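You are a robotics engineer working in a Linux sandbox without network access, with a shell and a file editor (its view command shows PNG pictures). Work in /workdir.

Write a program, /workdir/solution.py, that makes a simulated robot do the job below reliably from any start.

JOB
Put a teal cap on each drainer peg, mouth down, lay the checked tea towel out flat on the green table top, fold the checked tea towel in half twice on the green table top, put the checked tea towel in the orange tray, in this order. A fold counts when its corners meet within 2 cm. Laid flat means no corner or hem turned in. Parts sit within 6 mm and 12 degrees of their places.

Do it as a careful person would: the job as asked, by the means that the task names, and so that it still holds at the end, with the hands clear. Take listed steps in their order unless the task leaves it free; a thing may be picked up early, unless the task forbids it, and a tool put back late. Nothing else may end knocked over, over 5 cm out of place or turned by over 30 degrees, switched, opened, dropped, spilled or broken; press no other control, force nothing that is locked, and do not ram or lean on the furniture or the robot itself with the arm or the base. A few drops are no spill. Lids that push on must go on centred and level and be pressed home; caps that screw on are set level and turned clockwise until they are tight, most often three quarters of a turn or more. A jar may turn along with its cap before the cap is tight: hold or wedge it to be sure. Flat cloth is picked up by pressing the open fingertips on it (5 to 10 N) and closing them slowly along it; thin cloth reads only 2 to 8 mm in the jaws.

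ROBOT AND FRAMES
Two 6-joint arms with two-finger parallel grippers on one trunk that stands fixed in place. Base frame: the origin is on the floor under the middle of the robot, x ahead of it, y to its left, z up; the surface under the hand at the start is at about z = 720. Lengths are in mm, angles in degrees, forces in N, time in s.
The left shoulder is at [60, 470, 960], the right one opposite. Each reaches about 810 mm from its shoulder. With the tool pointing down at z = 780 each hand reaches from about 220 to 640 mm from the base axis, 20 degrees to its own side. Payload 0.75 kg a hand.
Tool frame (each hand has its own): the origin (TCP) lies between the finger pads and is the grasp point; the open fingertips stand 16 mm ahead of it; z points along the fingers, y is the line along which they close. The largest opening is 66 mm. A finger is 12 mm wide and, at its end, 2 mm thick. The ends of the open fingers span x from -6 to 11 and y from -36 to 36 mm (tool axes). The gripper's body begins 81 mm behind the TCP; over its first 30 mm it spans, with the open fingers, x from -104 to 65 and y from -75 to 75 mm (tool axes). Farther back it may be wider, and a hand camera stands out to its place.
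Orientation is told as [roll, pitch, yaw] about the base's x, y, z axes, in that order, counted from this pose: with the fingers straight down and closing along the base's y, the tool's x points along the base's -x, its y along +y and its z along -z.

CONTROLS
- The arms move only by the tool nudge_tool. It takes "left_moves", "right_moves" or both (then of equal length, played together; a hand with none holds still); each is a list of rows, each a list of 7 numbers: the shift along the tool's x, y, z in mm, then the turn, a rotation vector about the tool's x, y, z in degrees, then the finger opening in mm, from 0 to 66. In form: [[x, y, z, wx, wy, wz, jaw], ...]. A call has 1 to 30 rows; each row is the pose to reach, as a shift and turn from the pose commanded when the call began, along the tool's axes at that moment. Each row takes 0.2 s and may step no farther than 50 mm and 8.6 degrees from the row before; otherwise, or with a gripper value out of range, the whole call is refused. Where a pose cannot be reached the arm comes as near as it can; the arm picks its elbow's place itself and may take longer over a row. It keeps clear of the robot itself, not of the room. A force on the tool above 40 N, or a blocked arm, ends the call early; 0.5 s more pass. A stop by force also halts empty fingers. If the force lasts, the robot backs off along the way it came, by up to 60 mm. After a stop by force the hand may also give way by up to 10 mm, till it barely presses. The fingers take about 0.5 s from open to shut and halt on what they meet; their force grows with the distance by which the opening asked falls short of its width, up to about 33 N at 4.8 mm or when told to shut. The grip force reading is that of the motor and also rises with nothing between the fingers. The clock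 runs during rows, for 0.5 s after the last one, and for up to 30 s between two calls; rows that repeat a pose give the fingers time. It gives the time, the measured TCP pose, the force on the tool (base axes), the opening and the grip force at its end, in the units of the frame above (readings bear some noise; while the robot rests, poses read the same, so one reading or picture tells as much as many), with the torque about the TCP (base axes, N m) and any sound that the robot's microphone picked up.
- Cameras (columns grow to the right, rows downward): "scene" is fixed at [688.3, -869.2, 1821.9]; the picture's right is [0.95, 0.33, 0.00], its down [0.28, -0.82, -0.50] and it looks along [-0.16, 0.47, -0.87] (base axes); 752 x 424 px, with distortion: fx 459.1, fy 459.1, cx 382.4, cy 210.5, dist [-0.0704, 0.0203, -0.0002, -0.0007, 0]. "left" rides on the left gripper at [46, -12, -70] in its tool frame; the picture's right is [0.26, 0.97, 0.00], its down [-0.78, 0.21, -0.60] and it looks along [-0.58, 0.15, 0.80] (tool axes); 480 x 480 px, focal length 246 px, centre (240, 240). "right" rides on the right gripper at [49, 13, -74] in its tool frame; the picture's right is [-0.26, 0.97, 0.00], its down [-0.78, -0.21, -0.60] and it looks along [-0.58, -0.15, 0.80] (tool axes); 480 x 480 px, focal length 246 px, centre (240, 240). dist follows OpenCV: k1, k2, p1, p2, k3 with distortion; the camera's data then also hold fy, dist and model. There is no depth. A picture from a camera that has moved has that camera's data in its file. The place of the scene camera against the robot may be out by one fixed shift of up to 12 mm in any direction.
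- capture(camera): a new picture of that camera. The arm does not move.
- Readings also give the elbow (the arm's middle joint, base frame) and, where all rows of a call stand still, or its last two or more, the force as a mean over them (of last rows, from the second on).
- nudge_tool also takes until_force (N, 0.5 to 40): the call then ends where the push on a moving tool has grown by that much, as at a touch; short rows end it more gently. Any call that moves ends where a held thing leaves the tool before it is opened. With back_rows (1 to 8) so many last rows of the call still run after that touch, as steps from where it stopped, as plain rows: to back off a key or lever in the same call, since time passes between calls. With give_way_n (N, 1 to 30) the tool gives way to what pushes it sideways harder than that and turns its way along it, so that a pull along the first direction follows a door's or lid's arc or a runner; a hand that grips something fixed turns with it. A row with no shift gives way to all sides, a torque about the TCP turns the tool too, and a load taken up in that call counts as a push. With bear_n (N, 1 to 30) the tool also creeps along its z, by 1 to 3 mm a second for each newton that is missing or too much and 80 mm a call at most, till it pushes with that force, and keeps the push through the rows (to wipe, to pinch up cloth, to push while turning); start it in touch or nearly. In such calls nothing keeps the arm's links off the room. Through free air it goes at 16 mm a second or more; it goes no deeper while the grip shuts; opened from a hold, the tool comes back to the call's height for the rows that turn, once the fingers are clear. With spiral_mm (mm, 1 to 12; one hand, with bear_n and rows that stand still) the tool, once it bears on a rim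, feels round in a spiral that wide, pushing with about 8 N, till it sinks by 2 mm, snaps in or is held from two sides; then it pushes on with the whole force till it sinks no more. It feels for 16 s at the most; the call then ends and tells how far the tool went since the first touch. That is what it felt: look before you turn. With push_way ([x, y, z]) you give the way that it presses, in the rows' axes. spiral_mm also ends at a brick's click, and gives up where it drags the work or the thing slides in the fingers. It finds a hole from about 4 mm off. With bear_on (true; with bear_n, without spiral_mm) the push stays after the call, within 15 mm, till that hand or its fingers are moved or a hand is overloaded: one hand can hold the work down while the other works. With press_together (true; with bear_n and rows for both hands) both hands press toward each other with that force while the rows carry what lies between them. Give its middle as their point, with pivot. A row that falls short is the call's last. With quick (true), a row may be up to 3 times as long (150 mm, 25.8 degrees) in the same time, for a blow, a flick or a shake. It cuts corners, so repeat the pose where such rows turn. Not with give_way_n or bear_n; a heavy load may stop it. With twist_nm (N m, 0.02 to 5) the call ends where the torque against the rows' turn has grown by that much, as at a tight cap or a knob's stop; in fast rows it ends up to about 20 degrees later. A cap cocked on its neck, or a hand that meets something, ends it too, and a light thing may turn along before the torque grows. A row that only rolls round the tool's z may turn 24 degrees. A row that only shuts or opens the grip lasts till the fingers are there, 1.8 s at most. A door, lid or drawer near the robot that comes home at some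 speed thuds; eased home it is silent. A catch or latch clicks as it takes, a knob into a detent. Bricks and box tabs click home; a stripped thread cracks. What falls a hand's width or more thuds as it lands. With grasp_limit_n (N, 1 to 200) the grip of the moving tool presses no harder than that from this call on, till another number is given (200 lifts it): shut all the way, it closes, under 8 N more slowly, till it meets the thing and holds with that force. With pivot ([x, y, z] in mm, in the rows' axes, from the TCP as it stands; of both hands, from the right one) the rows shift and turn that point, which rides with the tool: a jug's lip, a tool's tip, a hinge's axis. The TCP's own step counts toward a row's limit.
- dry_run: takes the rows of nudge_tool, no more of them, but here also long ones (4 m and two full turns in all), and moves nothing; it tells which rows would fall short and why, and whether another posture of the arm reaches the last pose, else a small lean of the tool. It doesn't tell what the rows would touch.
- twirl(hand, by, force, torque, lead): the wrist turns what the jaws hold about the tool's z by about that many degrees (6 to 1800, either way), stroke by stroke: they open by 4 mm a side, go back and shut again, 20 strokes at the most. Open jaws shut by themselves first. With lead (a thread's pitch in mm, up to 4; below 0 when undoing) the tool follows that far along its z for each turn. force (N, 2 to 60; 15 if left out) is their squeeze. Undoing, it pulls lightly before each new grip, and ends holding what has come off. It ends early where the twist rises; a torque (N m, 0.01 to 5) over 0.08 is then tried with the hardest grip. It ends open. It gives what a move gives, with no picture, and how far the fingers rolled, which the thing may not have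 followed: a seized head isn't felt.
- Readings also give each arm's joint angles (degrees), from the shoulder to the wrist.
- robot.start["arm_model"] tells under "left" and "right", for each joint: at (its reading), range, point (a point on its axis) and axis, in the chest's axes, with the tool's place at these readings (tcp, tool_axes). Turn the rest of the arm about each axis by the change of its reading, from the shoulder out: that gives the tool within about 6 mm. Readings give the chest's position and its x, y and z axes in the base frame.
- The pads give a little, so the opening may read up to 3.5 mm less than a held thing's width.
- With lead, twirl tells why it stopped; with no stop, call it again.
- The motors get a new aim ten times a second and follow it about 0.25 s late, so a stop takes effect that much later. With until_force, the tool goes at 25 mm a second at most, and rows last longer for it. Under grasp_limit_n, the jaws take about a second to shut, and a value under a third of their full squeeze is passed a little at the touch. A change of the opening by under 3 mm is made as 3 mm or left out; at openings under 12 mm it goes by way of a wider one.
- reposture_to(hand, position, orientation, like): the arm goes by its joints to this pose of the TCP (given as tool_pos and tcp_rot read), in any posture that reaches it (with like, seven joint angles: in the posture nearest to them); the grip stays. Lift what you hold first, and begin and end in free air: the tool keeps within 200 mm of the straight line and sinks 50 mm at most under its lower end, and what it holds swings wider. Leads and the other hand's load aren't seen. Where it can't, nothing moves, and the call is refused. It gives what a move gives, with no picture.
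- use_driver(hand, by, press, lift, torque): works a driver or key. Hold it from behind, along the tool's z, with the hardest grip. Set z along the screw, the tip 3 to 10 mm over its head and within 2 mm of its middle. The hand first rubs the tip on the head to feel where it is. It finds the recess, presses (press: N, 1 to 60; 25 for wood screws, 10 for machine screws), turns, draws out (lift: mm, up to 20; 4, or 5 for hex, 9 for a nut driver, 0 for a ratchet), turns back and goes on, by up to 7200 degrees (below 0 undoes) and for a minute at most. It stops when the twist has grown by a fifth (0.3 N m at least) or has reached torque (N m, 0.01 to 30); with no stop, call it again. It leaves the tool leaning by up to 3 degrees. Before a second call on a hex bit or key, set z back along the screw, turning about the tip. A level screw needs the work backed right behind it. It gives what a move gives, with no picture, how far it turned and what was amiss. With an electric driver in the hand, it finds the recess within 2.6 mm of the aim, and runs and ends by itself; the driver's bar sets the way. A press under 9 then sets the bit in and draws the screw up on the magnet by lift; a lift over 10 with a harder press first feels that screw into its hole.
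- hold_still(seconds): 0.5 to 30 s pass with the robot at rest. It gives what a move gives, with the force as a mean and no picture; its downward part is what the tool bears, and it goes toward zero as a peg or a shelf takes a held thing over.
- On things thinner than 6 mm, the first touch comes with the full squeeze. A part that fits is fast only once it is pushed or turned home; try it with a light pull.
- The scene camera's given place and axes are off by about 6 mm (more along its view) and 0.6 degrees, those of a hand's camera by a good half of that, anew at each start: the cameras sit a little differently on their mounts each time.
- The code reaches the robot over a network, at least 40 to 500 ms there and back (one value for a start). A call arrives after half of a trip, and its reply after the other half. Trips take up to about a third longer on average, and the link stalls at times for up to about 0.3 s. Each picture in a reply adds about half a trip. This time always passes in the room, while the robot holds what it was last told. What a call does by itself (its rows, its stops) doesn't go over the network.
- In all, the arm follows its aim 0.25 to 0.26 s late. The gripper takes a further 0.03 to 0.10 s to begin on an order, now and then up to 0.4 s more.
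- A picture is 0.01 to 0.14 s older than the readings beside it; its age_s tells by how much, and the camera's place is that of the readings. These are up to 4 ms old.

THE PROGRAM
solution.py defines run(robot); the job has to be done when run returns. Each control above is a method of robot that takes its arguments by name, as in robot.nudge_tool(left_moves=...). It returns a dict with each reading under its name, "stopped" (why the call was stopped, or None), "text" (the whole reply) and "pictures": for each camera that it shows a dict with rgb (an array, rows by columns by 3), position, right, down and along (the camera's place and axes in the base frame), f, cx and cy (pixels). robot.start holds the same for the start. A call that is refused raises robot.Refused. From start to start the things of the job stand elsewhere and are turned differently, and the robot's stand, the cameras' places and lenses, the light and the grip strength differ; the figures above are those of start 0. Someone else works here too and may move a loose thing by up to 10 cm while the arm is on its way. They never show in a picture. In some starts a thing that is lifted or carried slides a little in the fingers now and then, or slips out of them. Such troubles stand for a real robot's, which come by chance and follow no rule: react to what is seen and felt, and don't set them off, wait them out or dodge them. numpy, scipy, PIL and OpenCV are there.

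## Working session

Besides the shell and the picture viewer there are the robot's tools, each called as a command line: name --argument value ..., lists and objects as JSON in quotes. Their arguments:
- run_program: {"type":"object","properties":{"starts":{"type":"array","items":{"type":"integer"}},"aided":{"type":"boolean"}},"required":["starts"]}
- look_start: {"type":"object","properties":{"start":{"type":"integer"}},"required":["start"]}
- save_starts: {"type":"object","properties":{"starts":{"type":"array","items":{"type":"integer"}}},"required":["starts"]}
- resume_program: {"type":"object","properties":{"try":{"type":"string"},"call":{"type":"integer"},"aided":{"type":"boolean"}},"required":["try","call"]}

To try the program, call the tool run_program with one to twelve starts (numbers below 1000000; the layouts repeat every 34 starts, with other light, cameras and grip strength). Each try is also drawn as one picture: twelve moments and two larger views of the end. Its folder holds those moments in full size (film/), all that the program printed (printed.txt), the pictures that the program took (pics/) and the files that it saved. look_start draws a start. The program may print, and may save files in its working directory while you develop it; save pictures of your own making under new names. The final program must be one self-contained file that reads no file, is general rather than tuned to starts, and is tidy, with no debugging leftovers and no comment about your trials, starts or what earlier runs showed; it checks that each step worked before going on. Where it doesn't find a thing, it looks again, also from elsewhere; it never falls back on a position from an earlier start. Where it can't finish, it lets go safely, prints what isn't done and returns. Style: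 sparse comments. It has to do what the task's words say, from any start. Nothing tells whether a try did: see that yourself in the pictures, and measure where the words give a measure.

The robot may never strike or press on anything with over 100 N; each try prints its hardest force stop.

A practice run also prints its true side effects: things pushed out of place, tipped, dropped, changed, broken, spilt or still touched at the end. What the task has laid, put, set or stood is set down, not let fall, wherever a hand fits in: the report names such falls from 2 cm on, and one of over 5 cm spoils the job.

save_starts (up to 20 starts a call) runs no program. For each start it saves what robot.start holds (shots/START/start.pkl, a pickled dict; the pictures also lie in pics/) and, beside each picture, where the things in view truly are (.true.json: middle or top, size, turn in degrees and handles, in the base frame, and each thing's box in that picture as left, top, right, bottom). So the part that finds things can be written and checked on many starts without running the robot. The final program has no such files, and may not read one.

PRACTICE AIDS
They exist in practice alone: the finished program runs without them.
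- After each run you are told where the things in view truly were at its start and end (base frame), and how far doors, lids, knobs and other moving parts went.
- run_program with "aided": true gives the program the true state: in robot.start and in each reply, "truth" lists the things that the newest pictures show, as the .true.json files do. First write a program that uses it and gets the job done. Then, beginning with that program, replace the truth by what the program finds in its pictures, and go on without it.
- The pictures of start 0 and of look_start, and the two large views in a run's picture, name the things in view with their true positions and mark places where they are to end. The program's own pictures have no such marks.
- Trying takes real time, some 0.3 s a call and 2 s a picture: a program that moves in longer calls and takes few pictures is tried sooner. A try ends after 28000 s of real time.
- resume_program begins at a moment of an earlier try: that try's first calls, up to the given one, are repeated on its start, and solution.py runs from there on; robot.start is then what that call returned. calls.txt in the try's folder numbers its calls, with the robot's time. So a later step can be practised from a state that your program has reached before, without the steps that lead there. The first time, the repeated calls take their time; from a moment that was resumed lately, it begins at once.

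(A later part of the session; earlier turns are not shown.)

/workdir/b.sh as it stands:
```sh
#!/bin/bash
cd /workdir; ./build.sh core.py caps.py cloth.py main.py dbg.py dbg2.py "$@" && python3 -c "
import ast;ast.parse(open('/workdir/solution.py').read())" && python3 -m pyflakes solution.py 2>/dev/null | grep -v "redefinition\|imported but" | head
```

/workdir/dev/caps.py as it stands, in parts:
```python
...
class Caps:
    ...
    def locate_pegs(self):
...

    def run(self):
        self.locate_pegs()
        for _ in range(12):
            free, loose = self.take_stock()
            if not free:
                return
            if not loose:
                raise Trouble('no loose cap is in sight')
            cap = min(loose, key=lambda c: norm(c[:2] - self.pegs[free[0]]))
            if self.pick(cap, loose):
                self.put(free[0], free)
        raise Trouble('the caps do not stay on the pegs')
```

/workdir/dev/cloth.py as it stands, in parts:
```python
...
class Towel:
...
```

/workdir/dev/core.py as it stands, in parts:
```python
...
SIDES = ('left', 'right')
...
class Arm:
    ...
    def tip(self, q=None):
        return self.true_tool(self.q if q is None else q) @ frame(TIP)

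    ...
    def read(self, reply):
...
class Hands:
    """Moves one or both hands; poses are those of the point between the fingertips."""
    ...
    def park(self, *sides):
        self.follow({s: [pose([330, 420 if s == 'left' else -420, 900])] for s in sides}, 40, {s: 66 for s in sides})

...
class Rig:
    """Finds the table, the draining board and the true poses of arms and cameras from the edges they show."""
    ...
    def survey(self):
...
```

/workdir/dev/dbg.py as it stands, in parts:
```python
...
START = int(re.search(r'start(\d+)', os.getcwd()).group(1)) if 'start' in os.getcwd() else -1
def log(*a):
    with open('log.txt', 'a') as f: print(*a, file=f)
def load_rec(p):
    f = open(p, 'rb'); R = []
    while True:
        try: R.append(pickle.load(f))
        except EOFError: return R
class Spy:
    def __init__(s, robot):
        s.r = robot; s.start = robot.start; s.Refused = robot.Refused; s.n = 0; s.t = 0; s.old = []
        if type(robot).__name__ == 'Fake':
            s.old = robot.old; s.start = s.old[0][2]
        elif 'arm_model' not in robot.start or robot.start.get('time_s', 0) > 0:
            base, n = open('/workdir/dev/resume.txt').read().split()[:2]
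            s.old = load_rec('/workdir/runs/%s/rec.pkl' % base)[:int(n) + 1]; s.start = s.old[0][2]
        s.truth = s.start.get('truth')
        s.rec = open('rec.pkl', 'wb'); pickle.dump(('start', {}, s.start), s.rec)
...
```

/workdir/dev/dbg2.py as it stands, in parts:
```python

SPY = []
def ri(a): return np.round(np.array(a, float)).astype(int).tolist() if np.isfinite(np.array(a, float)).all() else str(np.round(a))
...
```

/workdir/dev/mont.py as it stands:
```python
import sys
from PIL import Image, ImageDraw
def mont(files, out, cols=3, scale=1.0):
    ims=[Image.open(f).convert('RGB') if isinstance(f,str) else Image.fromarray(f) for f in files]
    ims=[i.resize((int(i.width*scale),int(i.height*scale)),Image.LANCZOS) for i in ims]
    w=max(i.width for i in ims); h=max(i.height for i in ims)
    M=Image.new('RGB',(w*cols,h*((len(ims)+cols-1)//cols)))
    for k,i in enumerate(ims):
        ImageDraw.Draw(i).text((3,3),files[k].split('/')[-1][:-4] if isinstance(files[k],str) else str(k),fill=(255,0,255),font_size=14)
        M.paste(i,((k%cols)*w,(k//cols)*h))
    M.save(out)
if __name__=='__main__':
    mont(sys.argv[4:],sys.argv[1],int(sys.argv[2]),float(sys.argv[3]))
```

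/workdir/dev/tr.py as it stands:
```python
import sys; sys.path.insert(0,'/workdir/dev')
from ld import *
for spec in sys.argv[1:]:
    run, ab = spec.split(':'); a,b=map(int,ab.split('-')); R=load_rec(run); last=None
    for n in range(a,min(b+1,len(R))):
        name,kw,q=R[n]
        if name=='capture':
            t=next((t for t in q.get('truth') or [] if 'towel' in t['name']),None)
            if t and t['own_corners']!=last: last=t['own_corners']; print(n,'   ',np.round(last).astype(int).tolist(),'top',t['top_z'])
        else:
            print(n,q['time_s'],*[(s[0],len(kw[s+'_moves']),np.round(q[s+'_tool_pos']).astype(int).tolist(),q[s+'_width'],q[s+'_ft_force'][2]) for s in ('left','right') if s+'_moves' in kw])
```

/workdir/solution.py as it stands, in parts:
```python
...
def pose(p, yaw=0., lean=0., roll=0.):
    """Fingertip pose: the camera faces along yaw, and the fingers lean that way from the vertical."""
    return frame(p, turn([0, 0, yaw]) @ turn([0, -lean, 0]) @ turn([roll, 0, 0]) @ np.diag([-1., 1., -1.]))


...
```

```bash
cd /workdir && cat > dev/main.py <<'EOF'


# ---------------------------------------------------------------- the job

def steps(hands, rig):
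    towel = Towel(hands, rig)
    return [('put the caps on the pegs', Caps(hands, rig).run),
            ('lay the towel flat', towel.lay_flat),
            ('fold the towel once', towel.fold_lengthwise),
            ('fold the towel again', towel.fold_across),
            ('put the towel in the tray', towel.put_in_tray)]


def run(robot):
    hands = Hands(robot)
    rig = Rig(robot, hands)
    rig.survey()
    for name, step in steps(hands, rig):
        step()
    hands.park(*SIDES)
EOF
python3 - <<'EOF'
p='/workdir/dev/caps.py'; s=open(p).read()
s=s.replace("    def run(self):\n        self.locate_pegs()","    def run(self):\n        self.hands.park('left')\n        self.locate_pegs()")
open(p,'w').write(s)
p='/workdir/dev/dbg.py'; s=open(p).read()
s=s.replace("""            base, n = open('/workdir/dev/resume.txt').read().split()[:2]
            s.old = load_rec('/workdir/runs/%s/rec.pkl' % base)[:int(n) + 1]; s.start = s.old[0][2]
""","""            base, s.stage = [l.split() for l in open('/workdir/dev/resume.txt') if l.split()[0].endswith('start%d' % START)][-1]
            s.old = load_rec('/workdir/runs/%s/rec.pkl' % base)[:20]; s.start = s.old[0][2]; s.jump = robot.start
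""")
s=s.replace("s.t = 0; s.old = []","s.t = 0; s.old = []; s.jump = None; s.stage = FIRST")
s=s.replace("def log(*a):","FIRST = 0\ndef log(*a):")
open(p,'w').write(s)
p='/workdir/dev/dbg2.py'; s=open(p).read()
s+='''
old_steps = steps
def steps(hands, rig):
    s = SPY[0]
    if s.jump:
        for a in hands.arms.values():
            a.read(s.jump); a.aim = a.q.copy(); a.jaw = min(a.width, 66); a.goal = a.tip()
    return old_steps(hands, rig)[int(s.stage):LAST]
'''
s=s.replace("SPY = []","SPY = []; LAST = 9")
open(p,'w').write(s)
EOF
: > dev/resume.txt; ./b.sh; sed -n 1,30p dev/fake.py | head -40; python3 dev/fake.py 021_start3 19 2>&1 | tail -3
```

```text
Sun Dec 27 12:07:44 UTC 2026
# offline smoke test: replay try up to call N, then ideal kinematics with stale pictures.  usage: fake.py TRY N
import sys, os, runpy, numpy as np
base, N = sys.argv[1], int(sys.argv[2])
d = '/tmp/fake_start' + base.split('start')[-1]; os.makedirs(d, exist_ok=True); os.chdir(d)
os.system('rm -f *')
G = runpy.run_path('/workdir/solution.py')
R = G['load_rec']('/workdir/runs/%s/rec.pkl' % base)
class Fake:
    Refused = RuntimeError
    def __init__(s):
        s.old = R[:N + 1]; s.start = R[0][2]
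        s.arms = {k: G['Arm'](k, s.start) for k in G['SIDES']}
        s.last = dict([r[2] for r in s.old if 'left_width' in r[2]][-1])
        for a in s.arms.values(): a.read(s.last)
    def capture(s, camera):
        return [r[2] for r in s.old if r[1].get('camera') == camera][-1]
    def hold_still(s, **k): return s.last
    def nudge_tool(s, **k):
        for side, a in s.arms.items():
            if side + '_moves' in k:
                T0 = a.chain(a.q)[0]; prev = np.zeros(6); assert len(k[side + '_moves']) <= 30
                for r in k[side + '_moves']:
                    assert np.linalg.norm(np.array(r[:3]) - prev[:3]) <= 50 and 0 <= r[6] <= 66, r
                    assert np.linalg.norm(G['rotvec'](G['turn'](prev[3:6]).T @ G['turn'](r[3:6]))) <= 8.6, r
                    prev = np.array(r[:6]); a.q = a.solve(T0 @ G['nudged'](r), a.q, True)
                s.last[side + '_joint angles'] = np.insert(a.q, 2, 0); s.last[side + '_tool_pos'] = a.chain(a.q)[0][:3, 3]; s.last[side + '_width'] = max(r[6], 2.3)
        s.last['stopped'] = None; s.last['text'] = ''
        return dict(s.last)
G['run'](Fake())
os.system('cut -c1-520 log.txt | tail -%s' % (sys.argv[3] if len(sys.argv) > 3 else 8))
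186 take_stock ([0, 1, 2, 3, 4], 1, [[285, -468, 734], [275, -409, 734], [285, -350, 734], [275, -291, 734], [285, -232, 734]])
188 pick (False, 46.0, [[285, -468, 734], [275, -409, 734], [285, -350, 734], [275, -291, 734], [285, -232, 734]])
solution.py", line 1356, in run | SPY.append(Spy(robot)); real_run(SPY[0]); log('END', SPY[0].t, truth_line('towel')) | File "/workdir/solution.py", line 1238, in run | step() | File "/workdir/solution.py", line 949, in run | raise Trouble('the caps do not stay on the pegs') | <run_path>.Trouble: the caps do not stay on the pegs
```

run_program --starts '[4,6,9,13,19,22,26,31]' --aided true

```text
start 4: the program ran to its end; ended at 532 s after 285 calls; force stops 0; side effects: tea towel is still touched; picture: runs/022_start4/film.png
truly, at the start (base frame, mm): teal bottle cap middle [285.0, -468.0, 734.0], turned -90.0 degrees; teal bottle cap middle [275.0, -409.0, 734.0], turned -40.0 degrees; teal bottle cap middle [285.0, -350.0, 734.0], turned 10.0 degrees; teal bottle cap middle [275.0, -291.0, 734.0], turned 60.0 degrees; teal bottle cap middle [285.0, -232.0, 734.0], turned 110.0 degrees; checked tea towel middle [380.0, 229.0, 718.0], its own corners [[182.0, 112.0, 643.0], [569.0, 32.0, 722.0], [635.0, 342.0, 721.0], [182.0, 421.0, 712.0]], 97% lying open; green table top top [498.0, -150.0, 720.0], turned -90.0 degrees; orange tray top [563.0, -350.0, 724.0], turned 0.0 degrees; cap drainer middle [370.0, -350.0, 746.0], turned 0.0 degrees; draining board middle [328.0, -350.0, 724.0], turned 0.0 degrees; orange tray middle [563.0, -350.0, 735.0], turned 0.0 degrees; folded yellow t-shirt middle [421.0, -638.0, 751.0], turned -89.0 degrees; folded yellow t-shirt middle [419.0, -635.0, 730.0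], turned -91.0 degrees
truly, at the end (base frame, mm): teal bottle cap middle [371.0, -449.0, 759.0], turned -90.0 degrees; teal bottle cap middle [369.0, -399.0, 759.0], turned -41.0 degrees; teal bottle cap middle [369.0, -350.0, 759.0], turned 10.0 degrees; teal bottle cap middle [370.0, -299.0, 759.0], turned 60.0 degrees; teal bottle cap middle [369.0, -250.0, 759.0], turned 110.0 degrees; checked tea towel middle [341.0, 82.0, 731.0], its own corners [[411.0, 212.0, 721.0], [400.0, 165.0, 721.0], [440.0, 151.0, 729.0], [390.0, 198.0, 723.0]], 23% lying open; green table top top [498.0, -150.0, 720.0], turned -90.0 degrees; orange tray top [563.0, -350.0, 724.0], turned 0.0 degrees; cap drainer middle [370.0, -350.0, 746.0], turned 0.0 degrees; draining board middle [328.0, -350.0, 724.0], turned 0.0 degrees; orange tray middle [563.0, -350.0, 735.0], turned 0.0 degrees

start 6: the program ran to its end; ended at 388 s after 238 calls; force stops 0; side effects: tea towel is still touched; picture: runs/022_start6/film.png
truly, at the start (base frame, mm): teal bottle cap middle [335.0, -518.0, 734.0], turned -90.0 degrees; teal bottle cap middle [325.0, -459.0, 734.0], turned -40.0 degrees; teal bottle cap middle [335.0, -400.0, 734.0], turned 10.0 degrees; teal bottle cap middle [325.0, -341.0, 734.0], turned 60.0 degrees; teal bottle cap middle [335.0, -282.0, 734.0], turned 110.0 degrees; checked tea towel middle [449.0, 215.0, 719.0], its own corners [[224.0, 144.0, 651.0], [604.0, -11.0, 722.0], [721.0, 284.0, 721.0], [285.0, 425.0, 694.0]], 100% lying open; orange tray top [613.0, -400.0, 724.0], turned 0.0 degrees; cap drainer middle [420.0, -400.0, 746.0], turned 0.0 degrees; draining board middle [378.0, -400.0, 724.0], turned 0.0 degrees; folded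 yellow t-shirt middle [471.0, -688.0, 751.0], turned -89.0 degrees; folded yellow t-shirt middle [469.0, -685.0, 730.0], turned -91.0 degrees; orange tray middle [613.0, -400.0, 735.0], turned 0.0 degrees
truly, at the end (base frame, mm): teal bottle cap middle [420.0, -497.0, 759.0], turned -90.0 degrees; teal bottle cap middle [419.0, -448.0, 759.0], turned -41.0 degrees; teal bottle cap middle [418.0, -400.0, 759.0], turned 10.0 degrees; teal bottle cap middle [417.0, -348.0, 759.0], turned 60.0 degrees; teal bottle cap middle [417.0, -296.0, 759.0], turned 108.0 degrees; checked tea towel middle [358.0, 136.0, 730.0], its own corners [[338.0, 295.0, 721.0], [344.0, 186.0, 721.0], [407.0, 211.0, 721.0], [381.0, 222.0, 726.0]], 24% lying open; green table top top [548.0, -200.0, 720.0], turned -90.0 degrees; orange tray top [613.0, -400.0, 724.0], turned 0.0 degrees; cap drainer middle [418.0, -399.0, 746.0], turned 1.0 degrees; draining board middle [378.0, -400.0, 724.0], turned 0.0 degrees

start 9: the program ran to its end; ended at 363 s after 227 calls; force stops 0; side effects: tea towel is still touched; picture: runs/022_start9/film.png
truly, at the start (base frame, mm): teal bottle cap middle [285.0, -468.0, 734.0], turned -90.0 degrees; teal bottle cap middle [275.0, -409.0, 734.0], turned -40.0 degrees; teal bottle cap middle [285.0, -350.0, 734.0], turned 10.0 degrees; teal bottle cap middle [275.0, -291.0, 734.0], turned 60.0 degrees; teal bottle cap middle [285.0, -232.0, 734.0], turned 110.0 degrees; checked tea towel middle [445.0, 199.0, 721.0], its own corners [[191.0, 60.0, 721.0], [652.0, 20.0, 722.0], [691.0, 334.0, 721.0], [230.0, 374.0, 721.0]], 100% lying open; green table top top [498.0, -150.0, 720.0], turned -90.0 degrees; orange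 tray top [563.0, -350.0, 724.0], turned 0.0 degrees; cap drainer middle [370.0, -350.0, 746.0], turned 0.0 degrees; draining board middle [328.0, -350.0, 724.0], turned 0.0 degrees; orange tray middle [563.0, -350.0, 735.0], turned 0.0 degrees; folded yellow t-shirt middle [421.0, -638.0, 751.0], turned -89.0 degrees; folded yellow t-shirt middle [419.0, -635.0, 730.0], turned -91.0 degrees
truly, at the end (base frame, mm): teal bottle cap middle [370.0, -449.0, 759.0], turned -91.0 degrees; teal bottle cap middle [369.0, -398.0, 759.0], turned -44.0 degrees; teal bottle cap middle [371.0, -349.0, 759.0], turned 10.0 degrees; teal bottle cap middle [372.0, -298.0, 759.0], turned 60.0 degrees; teal bottle cap middle [370.0, -250.0, 759.0], turned 111.0 degrees; checked tea towel middle [356.0, 85.0, 727.0], its own corners [[418.0, 207.0, 724.0], [421.0, 191.0, 723.0], [441.0, 186.0, 721.0], [417.0, 191.0, 727.0]], 24% lying open; green table top top [498.0, -150.0, 720.0], turned -90.0 degrees; orange tray top [563.0, -350.0, 724.0], turned 0.0 degrees; cap drainer middle [370.0, -350.0, 746.0], turned 0.0 degrees; draining board middle [328.0, -350.0, 724.0], turned 0.0 degrees; orange tray middle [563.0, -350.0, 735.0], turned 0.0 degrees

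start 13: the program ran to its end; ended at 350 s after 201 calls; force stops 0; side effects: tea towel is still touched; picture: runs/022_start13/film.png
truly, at the start (base frame, mm): teal bottle cap middle [285.0, -518.0, 734.0], turned -90.0 degrees; teal bottle cap middle [275.0, -459.0, 734.0], turned -40.0 degrees; teal bottle cap middle [285.0, -400.0, 734.0], turned 10.0 degrees; teal bottle cap middle [275.0, -341.0, 734.0], turned 60.0 degrees; teal bottle cap middle [285.0, -282.0, 734.0], turned 110.0 degrees; checked tea towel middle [387.0, 165.0, 719.0], its own corners [[179.0, -12.0, 688.0], [619.0, 20.0, 722.0], [609.0, 337.0, 721.0], [185.0, 303.0, 674.0]], 99% lying open; green table top top [498.0, -200.0, 720.0], turned -90.0 degrees; orange tray top [563.0, -400.0, 724.0], turned 0.0 degrees; cap drainer middle [370.0, -400.0, 746.0], turned 0.0 degrees; draining board middle [328.0, -400.0, 724.0], turned 0.0 degrees; orange tray middle [563.0, -400.0, 735.0], turned 0.0 degrees; folded yellow t-shirt middle [421.0, -688.0, 751.0], turned -89.0 degrees; folded yellow t-shirt middle [419.0, -685.0, 730.0], turned -91.0 degrees
truly, at the end (base frame, mm): teal bottle cap middle [368.0, -498.0, 759.0], turned -91.0 degrees; teal bottle cap middle [371.0, -449.0, 759.0], turned -41.0 degrees; teal bottle cap middle [368.0, -399.0, 759.0], turned 10.0 degrees; teal bottle cap middle [371.0, -349.0, 759.0], turned 60.0 degrees; teal bottle cap middle [370.0, -301.0, 759.0], turned 110.0 degrees; checked tea towel middle [356.0, 113.0, 733.0], its own corners [[298.0, 205.0, 721.0], [372.0, 165.0, 721.0], [488.0, 181.0, 721.0], [420.0, 196.0, 722.0]], 27% lying open; green table top top [498.0, -200.0, 720.0], turned -90.0 degrees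; orange tray top [563.0, -400.0, 724.0], turned 0.0 degrees; cap drainer middle [370.0, -400.0, 746.0], turned 0.0 degrees; draining board middle [328.0, -400.0, 724.0], turned 0.0 degrees; orange tray middle [563.0, -400.0, 735.0], turned 0.0 degrees

start 19: the program ran to its end; ended at 258 s after 177 calls; force stops 0; side effects: none; picture: runs/022_start19/film.png
truly, at the start (base frame, mm): teal bottle cap middle [335.0, -518.0, 734.0], turned -90.0 degrees; teal bottle cap middle [325.0, -459.0, 734.0], turned -40.0 degrees; teal bottle cap middle [335.0, -400.0, 734.0], turned 10.0 degrees; teal bottle cap middle [325.0, -341.0, 734.0], turned 60.0 degrees; teal bottle cap middle [335.0, -282.0, 734.0], turned 110.0 degrees; checked tea towel middle [497.0, 201.0, 721.0], its own corners [[252.0, 48.0, 721.0], [714.0, 34.0, 722.0], [735.0, 350.0, 721.0], [273.0, 364.0, 721.0]], 100% lying open; green table top top [548.0, -200.0, 720.0], turned -90.0 degrees; orange tray top [613.0, -400.0, 724.0], turned 0.0 degrees; draining board middle [378.0, -400.0, 724.0], turned 0.0 degrees; cap drainer middle [420.0, -400.0, 746.0], turned 0.0 degrees
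truly, at the end (base frame, mm): teal bottle cap middle [419.0, -500.0, 759.0], turned -85.0 degrees; teal bottle cap middle [422.0, -451.0, 759.0], turned -39.0 degrees; teal bottle cap middle [419.0, -399.0, 759.0], turned 10.0 degrees; teal bottle cap middle [422.0, -351.0, 759.0], turned 60.0 degrees; teal bottle cap middle [422.0, -300.0, 759.0], turned 110.0 degrees; checked tea towel middle [505.0, 149.0, 721.0], its own corners [[268.0, -13.0, 721.0], [730.0, -2.0, 722.0], [722.0, 315.0, 721.0], [283.0, 304.0, 721.0]], 100% lying open; green table top top [548.0, -200.0, 720.0], turned -90.0 degrees; orange tray top [613.0, -400.0, 724.0], turned 0.0 degrees; cap drainer middle [420.0, -400.0, 746.0], turned 0.0 degrees; draining board middle [378.0, -400.0, 724.0], turned 0.0 degrees; orange tray middle [613.0, -400.0, 735.0], turned 0.0 degrees

start 22: the program ran to its end; ended at 377 s after 243 calls; force stops 0; side effects: tea towel is still touched; picture: runs/022_start22/film.png
truly, at the start (base frame, mm): teal bottle cap middle [335.0, -518.0, 734.0], turned -90.0 degrees; teal bottle cap middle [325.0, -459.0, 734.0], turned -40.0 degrees; teal bottle cap middle [335.0, -400.0, 734.0], turned 10.0 degrees; teal bottle cap middle [325.0, -341.0, 734.0], turned 60.0 degrees; teal bottle cap middle [335.0, -282.0, 734.0], turned 110.0 degrees; checked tea towel middle [455.0, 212.0, 720.0], its own corners [[240.0, 19.0, 721.0], [698.0, 85.0, 722.0], [664.0, 400.0, 721.0], [225.0, 333.0, 688.0]], 100% lying open; green table top top [548.0, -200.0, 720.0], turned -90.0 degrees; orange tray top [613.0, -400.0, 724.0], turned 0.0 degrees; draining board middle [378.0, -400.0, 724.0], turned 0.0 degrees; cap drainer middle [420.0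, -400.0, 746.0], turned 0.0 degrees; orange tray middle [613.0, -400.0, 735.0], turned 0.0 degrees; folded yellow t-shirt middle [471.0, -688.0, 751.0], turned -89.0 degrees; folded yellow t-shirt middle [469.0, -685.0, 730.0], turned -91.0 degrees
truly, at the end (base frame, mm): teal bottle cap middle [422.0, -500.0, 759.0], turned -90.0 degrees; teal bottle cap middle [422.0, -451.0, 759.0], turned -39.0 degrees; teal bottle cap middle [423.0, -399.0, 759.0], turned 10.0 degrees; teal bottle cap middle [421.0, -349.0, 759.0], turned 60.0 degrees; teal bottle cap middle [421.0, -300.0, 759.0], turned 111.0 degrees; checked tea towel middle [338.0, 90.0, 728.0], its own corners [[337.0, 216.0, 726.0], [375.0, 209.0, 726.0], [396.0, 207.0, 721.0], [344.0, 191.0, 726.0]], 24% lying open; green table top top [548.0, -200.0, 720.0], turned -90.0 degrees; orange tray top [613.0, -400.0, 724.0], turned 0.0 degrees; draining board middle [378.0, -400.0, 724.0], turned 0.0 degrees; cap drainer middle [420.0, -400.0, 746.0], turned 0.0 degrees

start 26: the program ran to its end; ended at 471 s after 236 calls; force stops 0; side effects: tea towel is still touched; picture: runs/022_start26/film.png
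truly, at the start (base frame, mm): teal bottle cap middle [285.0, -468.0, 734.0], turned -90.0 degrees; teal bottle cap middle [275.0, -409.0, 734.0], turned -40.0 degrees; teal bottle cap middle [285.0, -350.0, 734.0], turned 10.0 degrees; teal bottle cap middle [275.0, -291.0, 734.0], turned 60.0 degrees; teal bottle cap middle [285.0, -232.0, 734.0], turned 110.0 degrees; checked tea towel middle [398.0, 240.0, 719.0], its own corners [[175.0, 172.0, 649.0], [551.0, 13.0, 722.0], [671.0, 306.0, 721.0], [236.0, 464.0, 720.0]], 100% lying open; green table top top [498.0, -150.0, 720.0], turned -90.0 degrees; orange tray top [563.0, -350.0, 724.0], turned 0.0 degrees; cap drainer middle [370.0, -350.0, 746.0], turned 0.0 degrees; draining board middle [328.0, -350.0, 724.0], turned 0.0 degrees; orange tray middle [563.0, -350.0, 735.0], turned 0.0 degrees; folded yellow t-shirt middle [421.0, -638.0, 751.0], turned -89.0 degrees; folded yellow t-shirt middle [419.0, -635.0, 730.0], turned -91.0 degrees
truly, at the end (base frame, mm): teal bottle cap middle [370.0, -450.0, 759.0], turned -91.0 degrees; teal bottle cap middle [371.0, -400.0, 759.0], turned -40.0 degrees; teal bottle cap middle [369.0, -350.0, 759.0], turned 10.0 degrees; teal bottle cap middle [369.0, -300.0, 759.0], turned 60.0 degrees; teal bottle cap middle [369.0, -249.0, 759.0], turned 110.0 degrees; checked tea towel middle [363.0, 101.0, 726.0], its own corners [[435.0, 225.0, 721.0], [424.0, 213.0, 723.0], [435.0, 210.0, 721.0], [373.0, 193.0, 741.0]], 25% lying open; green table top top [498.0, -150.0, 720.0], turned -90.0 degrees; orange tray top [563.0, -350.0, 724.0], turned 0.0 degrees; cap drainer middle [370.0, -350.0, 746.0], turned 0.0 degrees; draining board middle [328.0, -350.0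, 724.0], turned 0.0 degrees; orange tray middle [563.0, -350.0, 735.0], turned 0.0 degrees

start 31: the program ran to its end; ended at 262 s after 187 calls; force stops 0; side effects: none; picture: runs/022_start31/film.png
truly, at the start (base frame, mm): teal bottle cap middle [285.0, -468.0, 734.0], turned -90.0 degrees; teal bottle cap middle [275.0, -409.0, 734.0], turned -40.0 degrees; teal bottle cap middle [285.0, -350.0, 734.0], turned 10.0 degrees; teal bottle cap middle [275.0, -291.0, 734.0], turned 60.0 degrees; teal bottle cap middle [285.0, -232.0, 734.0], turned 110.0 degrees; checked tea towel middle [446.0, 260.0, 721.0], its own corners [[182.0, 140.0, 720.0], [639.0, 66.0, 722.0], [701.0, 376.0, 721.0], [245.0, 450.0, 721.0]], 100% lying open; green table top top [498.0, -150.0, 720.0], turned -90.0 degrees; orange tray top [563.0, -350.0, 724.0], turned 0.0 degrees; cap drainer middle [370.0, -350.0, 746.0], turned 0.0 degrees; draining board middle [328.0, -350.0, 724.0], turned 0.0 degrees; orange tray middle [563.0, -350.0, 735.0], turned 0.0 degrees; folded yellow t-shirt middle [421.0, -638.0, 751.0], turned -89.0 degrees; folded yellow t-shirt middle [419.0, -635.0, 730.0], turned -91.0 degrees
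truly, at the end (base frame, mm): teal bottle cap middle [370.0, -350.0, 759.0], turned 11.0 degrees; teal bottle cap middle [372.0, -300.0, 759.0], turned 60.0 degrees; teal bottle cap middle [371.0, -251.0, 759.0], turned 109.0 degrees; checked tea towel middle [398.0, 39.0, 726.0], its own corners [[561.0, 209.0, 723.0], [171.0, 75.0, 689.0], [300.0, -199.0, 721.0], [616.0, 127.0, 721.0]], 69% lying open; green table top top [498.0, -150.0, 720.0], turned -90.0 degrees; cap drainer middle [370.0, -350.0, 746.0], turned 0.0 degrees; draining board middle [328.0, -350.0, 724.0], turned 0.0 degrees; orange tray middle [563.0, -350.0, 735.0], turned 0.0 degrees
```

```bash
cd /workdir && cat > show.sh <<'EOF'
#!/bin/bash
# show.sh RUN [grep -v pattern] : logs
cd /workdir; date; for d in runs/$1_start*; do echo == $d; sed 's/\.0\b//g; s/, /,/g; s/File "solution.py",//g; s/ the commanded pose.*//; s/the readings are from.*//' $d/log.txt | grep -v "locate_tray\|take_stock (\[\],0" | grep -v "${2:-zzzz}" | awk '!(/inspect/ && prev==$0) {print} {prev=$0}' | cut -c1-250; done
EOF
cat > last.sh <<'EOF'
#!/bin/bash
# last.sh RUN n cols scale : montage of the last n ortho pictures of each try
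cd /workdir; python3 dev/mont.py v/m.png $3 $4 $(for d in runs/$1_start*; do ls $d/c*.jpg | tail -$2; done)
EOF
chmod +x last.sh; ./show.sh 022 outline
```

```text
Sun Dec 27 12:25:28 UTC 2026
== runs/022_start13
121 inspect area 1300 [[179,-12,688],[619,20,722],[609,337,721],[185,303,674]] open 0.99 top 724 pairs [315,317,442,428,555,520]
134 inspect area 1370 [[182,-135,713],[640,-90,722],[617,226,721],[178,180,693]] open 1.00 top 724 pairs [316,317,460,442,565,536]
147 inspect area 1462 [[232,238,721],[258,-215,722],[573,-206,721],[548,251,721]] open 1.00 top 723 pairs [316,315,454,458,560,549]
151 inspect area 1462 [[232,238,721],[258,-215,722],[573,-206,721],[548,251,721]] open 1.00 top 723 pairs [316,315,454,458,560,549]
159 pinch [(2.1,[1,2,2,14]),(1.8,[1,-2,2,11])]
160 drape [2.1,2.1] 0 
168 inspect area 760 [[476,288,721],[476,-173,721],[481,-186,721],[483,275,723]] open 0.54 top 736 pairs [15,14,461,461,474,448]
176 pinch [(10.1,[1,1,1,21])]
180 drape [9.4] 30 [[471,266,721],[479,-150,721],[490,-149,722],[478,243,722]] open 0.45 top 789 pairs [24,11,416,392,415,393]
188 inspect area 410 [[291,215,721],[369,179,721],[477,207,721],[402,223,721]] open 0.30 top 753 pairs [111,112,86,77,186,55]
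201 pinch [(2.4,[-1,1,2,10])]
 "<string>",line 19,in new_follow | line 288,in follow | aims[side] = self[side].aims(self[side].joint_path(poses)) | line 225,in joint_path | raise Trouble('the %s hand cannot reach %s' % (self.side,T[:3,3].round())) | <run_path>.Trouble: the right 
== runs/022_start19
29 pick (False,43,[[366,-503,734],[325,-459,734],[335,-400,734],[325,-341,734],[335,-282,734]])
      f 50 calls 1 z 761 miss [3.1,-0.5,3.8] Fz 4.1
59 put [((1.4),0),((1.9),0),((1.6),1)]
151 inspect area 1511 [[252,48,721],[714,34,722],[735,350,721],[273,364,721]] open 1.00 top 723 pairs [317,317,462,462,570,551]
164 inspect area 1464 [[265,-7,721],[727,-1,722],[724,316,721],[282,309,721]] open 1.00 top 737 pairs [316,317,462,442,561,542]
177 inspect area 1459 [[268,-13,721],[730,-2,722],[722,315,721],[283,304,721]] open 1.00 top 738 pairs [317,317,462,439,560,542]
 truth_line('towel')) | line 1238,in run | step() | line 1102,in lay_flat | self.pull(cloth,place,np.array([max(goal[0] + 15,place[0]),goal[1] + 30])) | line 1058,in pull | raise Trouble('the towel is out of reach') | <run_path>.Trouble: the towel is
== runs/022_start22
57 put [((3.4),1)]
78 put [((-0.2),0),((0.2),0)]
      f 99 calls 1 z 760 miss [2.8,1.5,3.8] Fz 3.1
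106 put [((-0.6),1),((-1.3),1),((-0.8),0)]
122 put [((4.3),0)]
131 inspect area 1347 [[240,19,721],[698,85,722],[664,400,721],[225,333,688]] open 1.00 top 724 pairs [316,317,463,445,570,535]
144 inspect area 1378 [[266,-74,721],[716,18,722],[663,330,721],[224,237,700]] open 1.00 top 724 pairs [315,316,459,449,566,539]
149 change 3316.5
154 inspect area 1370 [[266,-74,721],[716,18,722],[663,330,721],[224,237,700]] open 1.00 top 724 pairs [315,316,459,449,566,539]
167 inspect area 1397 [[266,-162,721],[719,-68,722],[663,243,721],[222,149,704]] open 1.00 top 724 pairs [315,316,463,451,567,543]
181 inspect area 1467 [[289,233,721],[313,-224,722],[628,-217,721],[604,241,721]] open 1.00 top 723 pairs [315,315,458,459,563,549]
185 inspect area 1467 [[289,233,721],[313,-224,722],[628,-217,721],[604,241,721]] open 1.00 top 723 pairs [315,315,458,459,563,549]
193 pinch [(2.2,[0,0,-1,11]),(4,[1,-1,1,12])]
194 drape [2.2,2.2] 0 
202 inspect area 754 [[468,288,721],[474,-174,721],[482,-185,725],[473,277,723]] open 0.53 top 736 pairs [12,14,462,462,473,451]
211 pinch [(6.1,[2,-2,0,21])]
215 drape [2.5] 35 [[460,248,721],[466,-142,721],[474,-150,724],[465,235,723]] open 0.43 top 813 pairs [14,12,390,385,398,377]
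231 inspect area 334 [[331,232,721],[373,216,725],[394,213,721],[334,221,724]] open 0.26 top 776 pairs [12,22,45,61,66,39]
236 change 110.25
243 pinch [(4.3,[1,2,2,6])]
 "<string>",line 19,in new_follow | line 288,in follow | aims[side] = self[side].aims(self[side].joint_path(poses)) | line 225,in joint_path | raise Trouble('the %s hand cannot reach %s' % (self.side,T[:3,3].round())) | <run_path>.Trouble: the right 
== runs/022_start26
117 inspect area 994 [[175,172,649],[551,13,722],[671,306,721],[236,464,720]] open 1.00 top 725 pairs [307,317,415,463,519,550]
130 inspect area 1295 [[168,40,679],[581,-105,722],[689,193,721],[254,336,721]] open 1.00 top 725 pairs [311,317,440,458,545,549]
135 change 3615.75
140 inspect area 1292 [[168,40,679],[581,-105,722],[689,193,721],[254,336,721]] open 1.00 top 725 pairs [311,317,440,458,545,549]
145 change 3789
150 inspect area 1292 [[168,40,679],[581,-105,722],[689,193,721],[254,336,721]] open 1.00 top 725 pairs [311,317,440,458,545,549]
155 change 528.75
163 inspect area 1287 [[168,19,676],[577,-133,722],[688,163,721],[256,313,721]] open 1.00 top 725 pairs [310,316,439,457,541,550]
167 change 1374.75
172 inspect area 1343 [[168,19,676],[577,-133,722],[688,163,721],[256,313,721]] open 1.00 top 725 pairs [310,316,439,457,541,550]
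176 change 1026
185 inspect area 1435 [[242,284,721],[261,-170,722],[576,-158,721],[557,292,721]] open 1.00 top 724 pairs [315,315,454,450,554,549]
189 inspect area 1435 [[242,284,721],[261,-170,722],[576,-158,721],[557,292,721]] open 1.00 top 724 pairs [315,315,454,450,554,549]
197 pinch [(2.4,[0,0,1,12]),(3.3,[2,-1,2,13])]
198 drape [2.6,2.4] 0 
206 inspect area 686 [[473,334,721],[467,-128,721],[472,-138,722],[477,324,723]] open 0.52 top 737 pairs [11,11,462,462,472,452]
215 pinch [(3.1,[2,0,1,26])]
219 drape [3.1] 32 [[476,299,721],[466,-95,721],[471,-104,722],[480,284,723]] open 0.44 top 791 pairs [16,10,394,388,403,379]
227 inspect area 294 [[436,227,721],[424,214,723],[436,211,721],[387,217,727]] open 0.26 top 754 pairs [50,13,18,50,16,37]
232 change 137.25
236 pinch [(7.7,[1,3,1,12])]
 "<string>",line 19,in new_follow | line 288,in follow | aims[side] = self[side].aims(self[side].joint_path(poses)) | line 225,in joint_path | raise Trouble('the %s hand cannot reach %s' % (self.side,T[:3,3].round())) | <run_path>.Trouble: the right 
== runs/022_start31
123 inspect area 1440 [[182,140,720],[639,66,722],[701,376,721],[245,450,721]] open 1.00 top 723 pairs [316,316,463,462,570,550]
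136 inspect area 1540 [[193,12,721],[649,-62,722],[684,253,721],[275,317,721]] open 0.99 top 753 pairs [316,317,462,414,547,532]
141 change 1284.75
146 inspect area 1513 [[193,12,721],[649,-62,722],[684,253,721],[275,317,721]] open 0.99 top 753 pairs [316,317,462,414,547,532]
159 inspect area 1426 [[191,-16,721],[648,-84,722],[671,232,721],[279,288,721]] open 0.96 top 756 pairs [316,317,462,396,540,524]
173 inspect area 1297 [[259,274,721],[294,-182,722],[592,-77,721],[574,238,721]] open 0.88 top 744 pairs [317,316,457,316,484,505]
177 change 850.5
186 inspect area 906 [[561,209,723],[171,75,689],[300,-199,721],[616,127,721]] open 0.69 top 752 pairs [99,305,414,454,484,449]
   !! 187 nudge_tool ["left hand out of reach,approached as far as the arm can: row 7 (row 7: the arm would meet the robot's body; short by 7 mm and 1 degrees)"]
ach | self.hands.follow({s: [shifted(T,80 * UP),shifted(T,28 * UP)] for s,T in goals.items()},| jaws={s: opening for s in goals}) | File "<string>",line 19,in new_follow | line 296,in follow | raise Trouble('a move was cut short: %s' % reply['stopped
== runs/022_start4
126 inspect area 1241 [[182,112,643],[569,32,722],[635,342,721],[182,421,712]] open 0.97 top 725 pairs [317,317,403,460,514,549]
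139 inspect area 1343 [[172,-9,682],[605,-69,722],[655,244,721],[201,302,721]] open 1.00 top 725 pairs [315,317,439,458,547,549]
144 change 171
152 inspect area 1374 [[168,-29,692],[613,-91,722],[664,221,721],[209,282,721]] open 1.00 top 724 pairs [315,316,450,459,556,550]
165 inspect area 1423 [[233,279,721],[263,-166,722],[577,-142,721],[547,302,721]] open 0.98 top 735 pairs [315,315,446,445,544,547]
174 smooth (1,20)
178 inspect area 1435 [[231,281,721],[263,-165,722],[573,-153,721],[543,308,721]] open 1.00 top 724 pairs [313,310,447,462,553,550]
182 change 2974.5
183 smooth (3,17)
187 inspect area 1434 [[231,281,721],[263,-165,722],[573,-153,721],[543,308,721]] open 1.00 top 724 pairs [313,310,447,462,553,550]
191 change 3042
192 smooth (3,18)
196 inspect area 1434 [[231,281,721],[263,-165,722],[573,-153,721],[543,308,721]] open 1.00 top 724 pairs [313,310,447,462,553,550]
200 change 3363.75
201 smooth (3,18)
205 inspect area 1435 [[231,281,721],[263,-165,722],[573,-153,721],[543,308,721]] open 1.00 top 724 pairs [313,310,447,462,553,550]
209 change 1246.5
210 smooth (3,17)
214 inspect area 1436 [[231,281,721],[263,-165,722],[573,-153,721],[543,308,721]] open 1.00 top 724 pairs [313,310,447,462,553,550]
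222 smooth (3,18)
226 inspect area 1446 [[234,287,721],[263,-173,722],[576,-152,721],[544,302,721]] open 1.00 top 725 pairs [310,314,461,455,556,552]
230 inspect area 1446 [[234,287,721],[263,-173,722],[576,-152,721],[544,302,721]] open 1.00 top 725 pairs [310,314,461,455,556,552]
238 pinch [(2,[0,0,0,11]),(2.2,[2,0,3,20])]
239 drape [2.2,2] 0 
247 inspect area 749 [[465,330,721],[464,-129,721],[471,-137,722],[468,325,723]] open 0.53 top 737 pairs [6,11,459,462,467,454]
   !! 259 nudge_tool ['stopped in row 6 (left hand): the held thing left the tool;
261 pinch [(5.3,[1,-3,3,26])]
265 drape [2.2] 26 [[462,297,721],[466,-97,721],[473,-103,723],[465,286,723]] open 0.43 top 794 pairs [12,9,394,389,400,383]
273 inspect area 359 [[408,229,721],[399,183,721],[439,170,730],[377,220,723]] open 0.26 top 761 pairs [32,43,47,80,67,43]
285 pinch [(3.8,[1,1,1,7])]
 "<string>",line 19,in new_follow | line 288,in follow | aims[side] = self[side].aims(self[side].joint_path(poses)) | line 225,in joint_path | raise Trouble('the %s hand cannot reach %s' % (self.side,T[:3,3].round())) | <run_path>.Trouble: the right 
== runs/022_start6
134 put [((-0.6),0),((-0),0),((0.2),0),((-0.4),0)]
141 inspect area 970 [[224,144,651],[604,-11,722],[721,284,721],[285,425,694]] open 1.00 top 725 pairs [291,317,416,459,521,541]
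154 inspect area 1290 [[222,62,668],[626,-74,722],[727,226,721],[289,359,721]] open 1.00 top 725 pairs [309,317,430,458,534,549]
167 inspect area 1271 [[220,-38,673],[632,-171,722],[731,129,721],[293,261,721]] open 1.00 top 725 pairs [312,316,436,457,540,549]
171 change 326.25
180 inspect area 1294 [[291,232,721],[312,-218,722],[626,-212,721],[606,244,721]] open 1.00 top 724 pairs [315,314,450,456,556,548]
184 inspect area 1281 [[291,232,721],[312,-218,722],[626,-212,721],[606,244,721]] open 1.00 top 724 pairs [315,314,450,456,556,548]
   !! 191 nudge_tool ['stopped in row 8 (left hand): the held thing left the tool;
193 pinch [(2.3,[2,1,1,8]),(2,[1,0,1,4])]
194 drape [2,2] 0 
202 inspect area 671 [[468,287,721],[474,-175,721],[479,-186,722],[475,277,723]] open 0.53 top 737 pairs [12,12,462,463,473,452]
   !! 212 nudge_tool ['stopped in row 3 (left hand): the held thing left the tool;
214 pinch [(3.9,[1,0,0,18])]
218 drape [2.3] 24 [[468,281,721],[469,-163,721],[483,-150,721],[478,254,723]] open 0.46 top 784 pairs [29,19,444,404,431,417]
226 inspect area 287 [[344,295,721],[345,195,721],[401,225,721],[374,236,728]] open 0.26 top 757 pairs [67,64,100,30,90,51]
238 pinch [(9,[1,4,1,10])]
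 "<string>",line 19,in new_follow | line 288,in follow | aims[side] = self[side].aims(self[side].joint_path(poses)) | line 225,in joint_path | raise Trouble('the %s hand cannot reach %s' % (self.side,T[:3,3].round())) | <run_path>.Trouble: the right 
== runs/022_start9
134 inspect area 1494 [[191,60,721],[652,20,722],[691,334,721],[230,374,721]] open 1.00 top 723 pairs [316,316,463,463,570,551]
147 inspect area 1412 [[204,-29,721],[665,-53,722],[667,263,721],[255,283,721]] open 0.97 top 754 pairs [316,316,462,412,547,530]
151 change 789.75
161 inspect area 1428 [[261,293,721],[264,-169,722],[580,-158,721],[576,271,721]] open 1.00 top 738 pairs [316,316,462,429,552,539]
169 smooth (1,36)
173 inspect area 1473 [[255,295,721],[263,-167,722],[575,-173,721],[569,288,721]] open 1.00 top 726 pairs [314,312,462,461,567,548]
177 inspect area 1473 [[255,295,721],[263,-167,722],[575,-173,721],[569,288,721]] open 1.00 top 726 pairs [314,312,462,461,567,548]
181 change 108
185 pinch [(3.8,[1,2,1,12]),(3.8,[3,-1,1,10])]
186 drape [2.2,1.9] 0 
194 inspect area 757 [[468,339,721],[466,-123,721],[474,-135,722],[474,327,723]] open 0.54 top 736 pairs [14,14,462,462,474,450]
202 pinch [(5,[0,-1,0,18])]
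206 drape [3.8] 33 [[470,302,721],[464,-90,721],[472,-99,722],[475,288,723]] open 0.44 top 792 pairs [15,12,392,387,401,378]
214 inspect area 388 [[419,229,724],[423,212,723],[441,207,721],[418,216,727]] open 0.28 top 748 pairs [13,19,17,25,31,8]
219 change 114.75
227 pinch [(8.8,[2,1,1,6])]
 "<string>",line 19,in new_follow | line 288,in follow | aims[side] = self[side].aims(self[side].joint_path(poses)) | line 225,in joint_path | raise Trouble('the %s hand cannot reach %s' % (self.side,T[:3,3].round())) | <run_path>.Trouble: the right 
```

```bash
cd /workdir && python3 dev/mont.py v/m.png 4 0.9 $(for k in 13 22 26 4 6 9; do ls runs/022_start$k/c*.jpg | tail -1; done) runs/022_start31/c173.jpg runs/022_start31/c186.jpg; python3 dev/tr.py 022_start13:174-188 022_start22:211-231 022_start26:215-226 | cut -c1-150
```

```text
174 278.0 ('l', 4, [411, 46, 746], 56.0, 2.8)
175 280.4 ('l', 8, [412, 47, 736], 56.0, 21.2)
176 286.1 ('l', 13, [415, 46, 736], 10.1, 19.3)
177 287.8 ('l', 5, [410, 50, 777], 9.4, -5.4)
178     [[471, 266, 721], [479, -150, 721], [490, -149, 722], [478, 243, 722]] top 789.0
179 292.5 ('l', 16, [408, 46, 1006], 9.4, -6.8)
180 294.6 ('r', 7, [340, -418, 920], 66.1, 0.9)
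181 298.2 ('l', 14, [364, 286, 998], 9.4, 0.4)
182 304.4 ('l', 27, [365, 18, 748], 9.1, 2.7)
183 306.9 ('l', 9, [362, -5, 747], 39.5, 2.9)
184 308.9 ('l', 6, [361, -13, 802], 39.5, -6.0)
185 311.9 ('l', 11, [327, 261, 914], 65.5, -1.1) ('r', 11, [329, -55, 909], 66.1, -1.4)
186     [[291, 215, 721], [369, 179, 721], [477, 207, 721], [402, 223, 721]] top 753.0
211 316.0 ('l', 13, [407, 50, 739], 6.1, 24.0)
212 317.8 ('l', 6, [404, 51, 787], 2.5, -5.5)
213     [[460, 248, 721], [466, -142, 721], [474, -150, 724], [465, 235, 723]] top 813.0
214 322.3 ('l', 16, [405, 52, 1008], 2.5, -6.7)
215 324.4 ('r', 7, [331, -419, 913], 65.9, 0.0)
216 327.6 ('l', 13, [352, 279, 999], 2.5, 0.9)
217 333.7 ('l', 27, [359, 13, 753], 2.5, 2.9)
218 336.2 ('l', 9, [357, -9, 754], 40.3, 3.2)
219 338.0 ('l', 6, [356, -16, 810], 40.3, -5.5)
220 340.7 ('l', 10, [321, 255, 919], 65.9, -1.5) ('r', 10, [322, -69, 912], 65.9, -1.2)
221     [[331, 232, 721], [373, 216, 725], [394, 213, 721], [334, 221, 724]] top 776.0
224 345.3 ('l', 8, [340, 304, 946], 65.9, -5.0) ('r', 8, [344, -106, 940], 65.9, -5.0)
228 351.5 ('l', 13, [319, 278, 1018], 65.9, -3.3) ('r', 13, [323, -70, 1016], 65.9, -4.0)
215 413.2 ('l', 13, [407, 100, 738], 3.1, 27.2)
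216 415.6 ('l', 6, [402, 102, 782], 3.1, -5.2)
217     [[476, 299, 721], [466, -95, 721], [471, -104, 722], [480, 284, 723]] top 791.0
218 421.0 ('l', 16, [403, 99, 994], 3.1, -4.6)
219 423.6 ('r', 8, [332, -424, 913], 65.6, -0.9)
220 426.8 ('l', 11, [356, 284, 1002], 3.1, 1.0)
221 433.3 ('l', 27, [368, 19, 756], 3.1, 2.6)
222 436.2 ('l', 9, [362, -3, 749], 40.0, 3.8)
223 438.4 ('l', 6, [358, -9, 802], 40.0, -4.9)
224 441.7 ('l', 11, [325, 258, 915], 66.0, -1.9) ('r', 11, [323, -65, 907], 65.6, -0.8)
225     [[436, 227, 721], [424, 214, 723], [436, 211, 721], [387, 217, 727]] top 754.0
```

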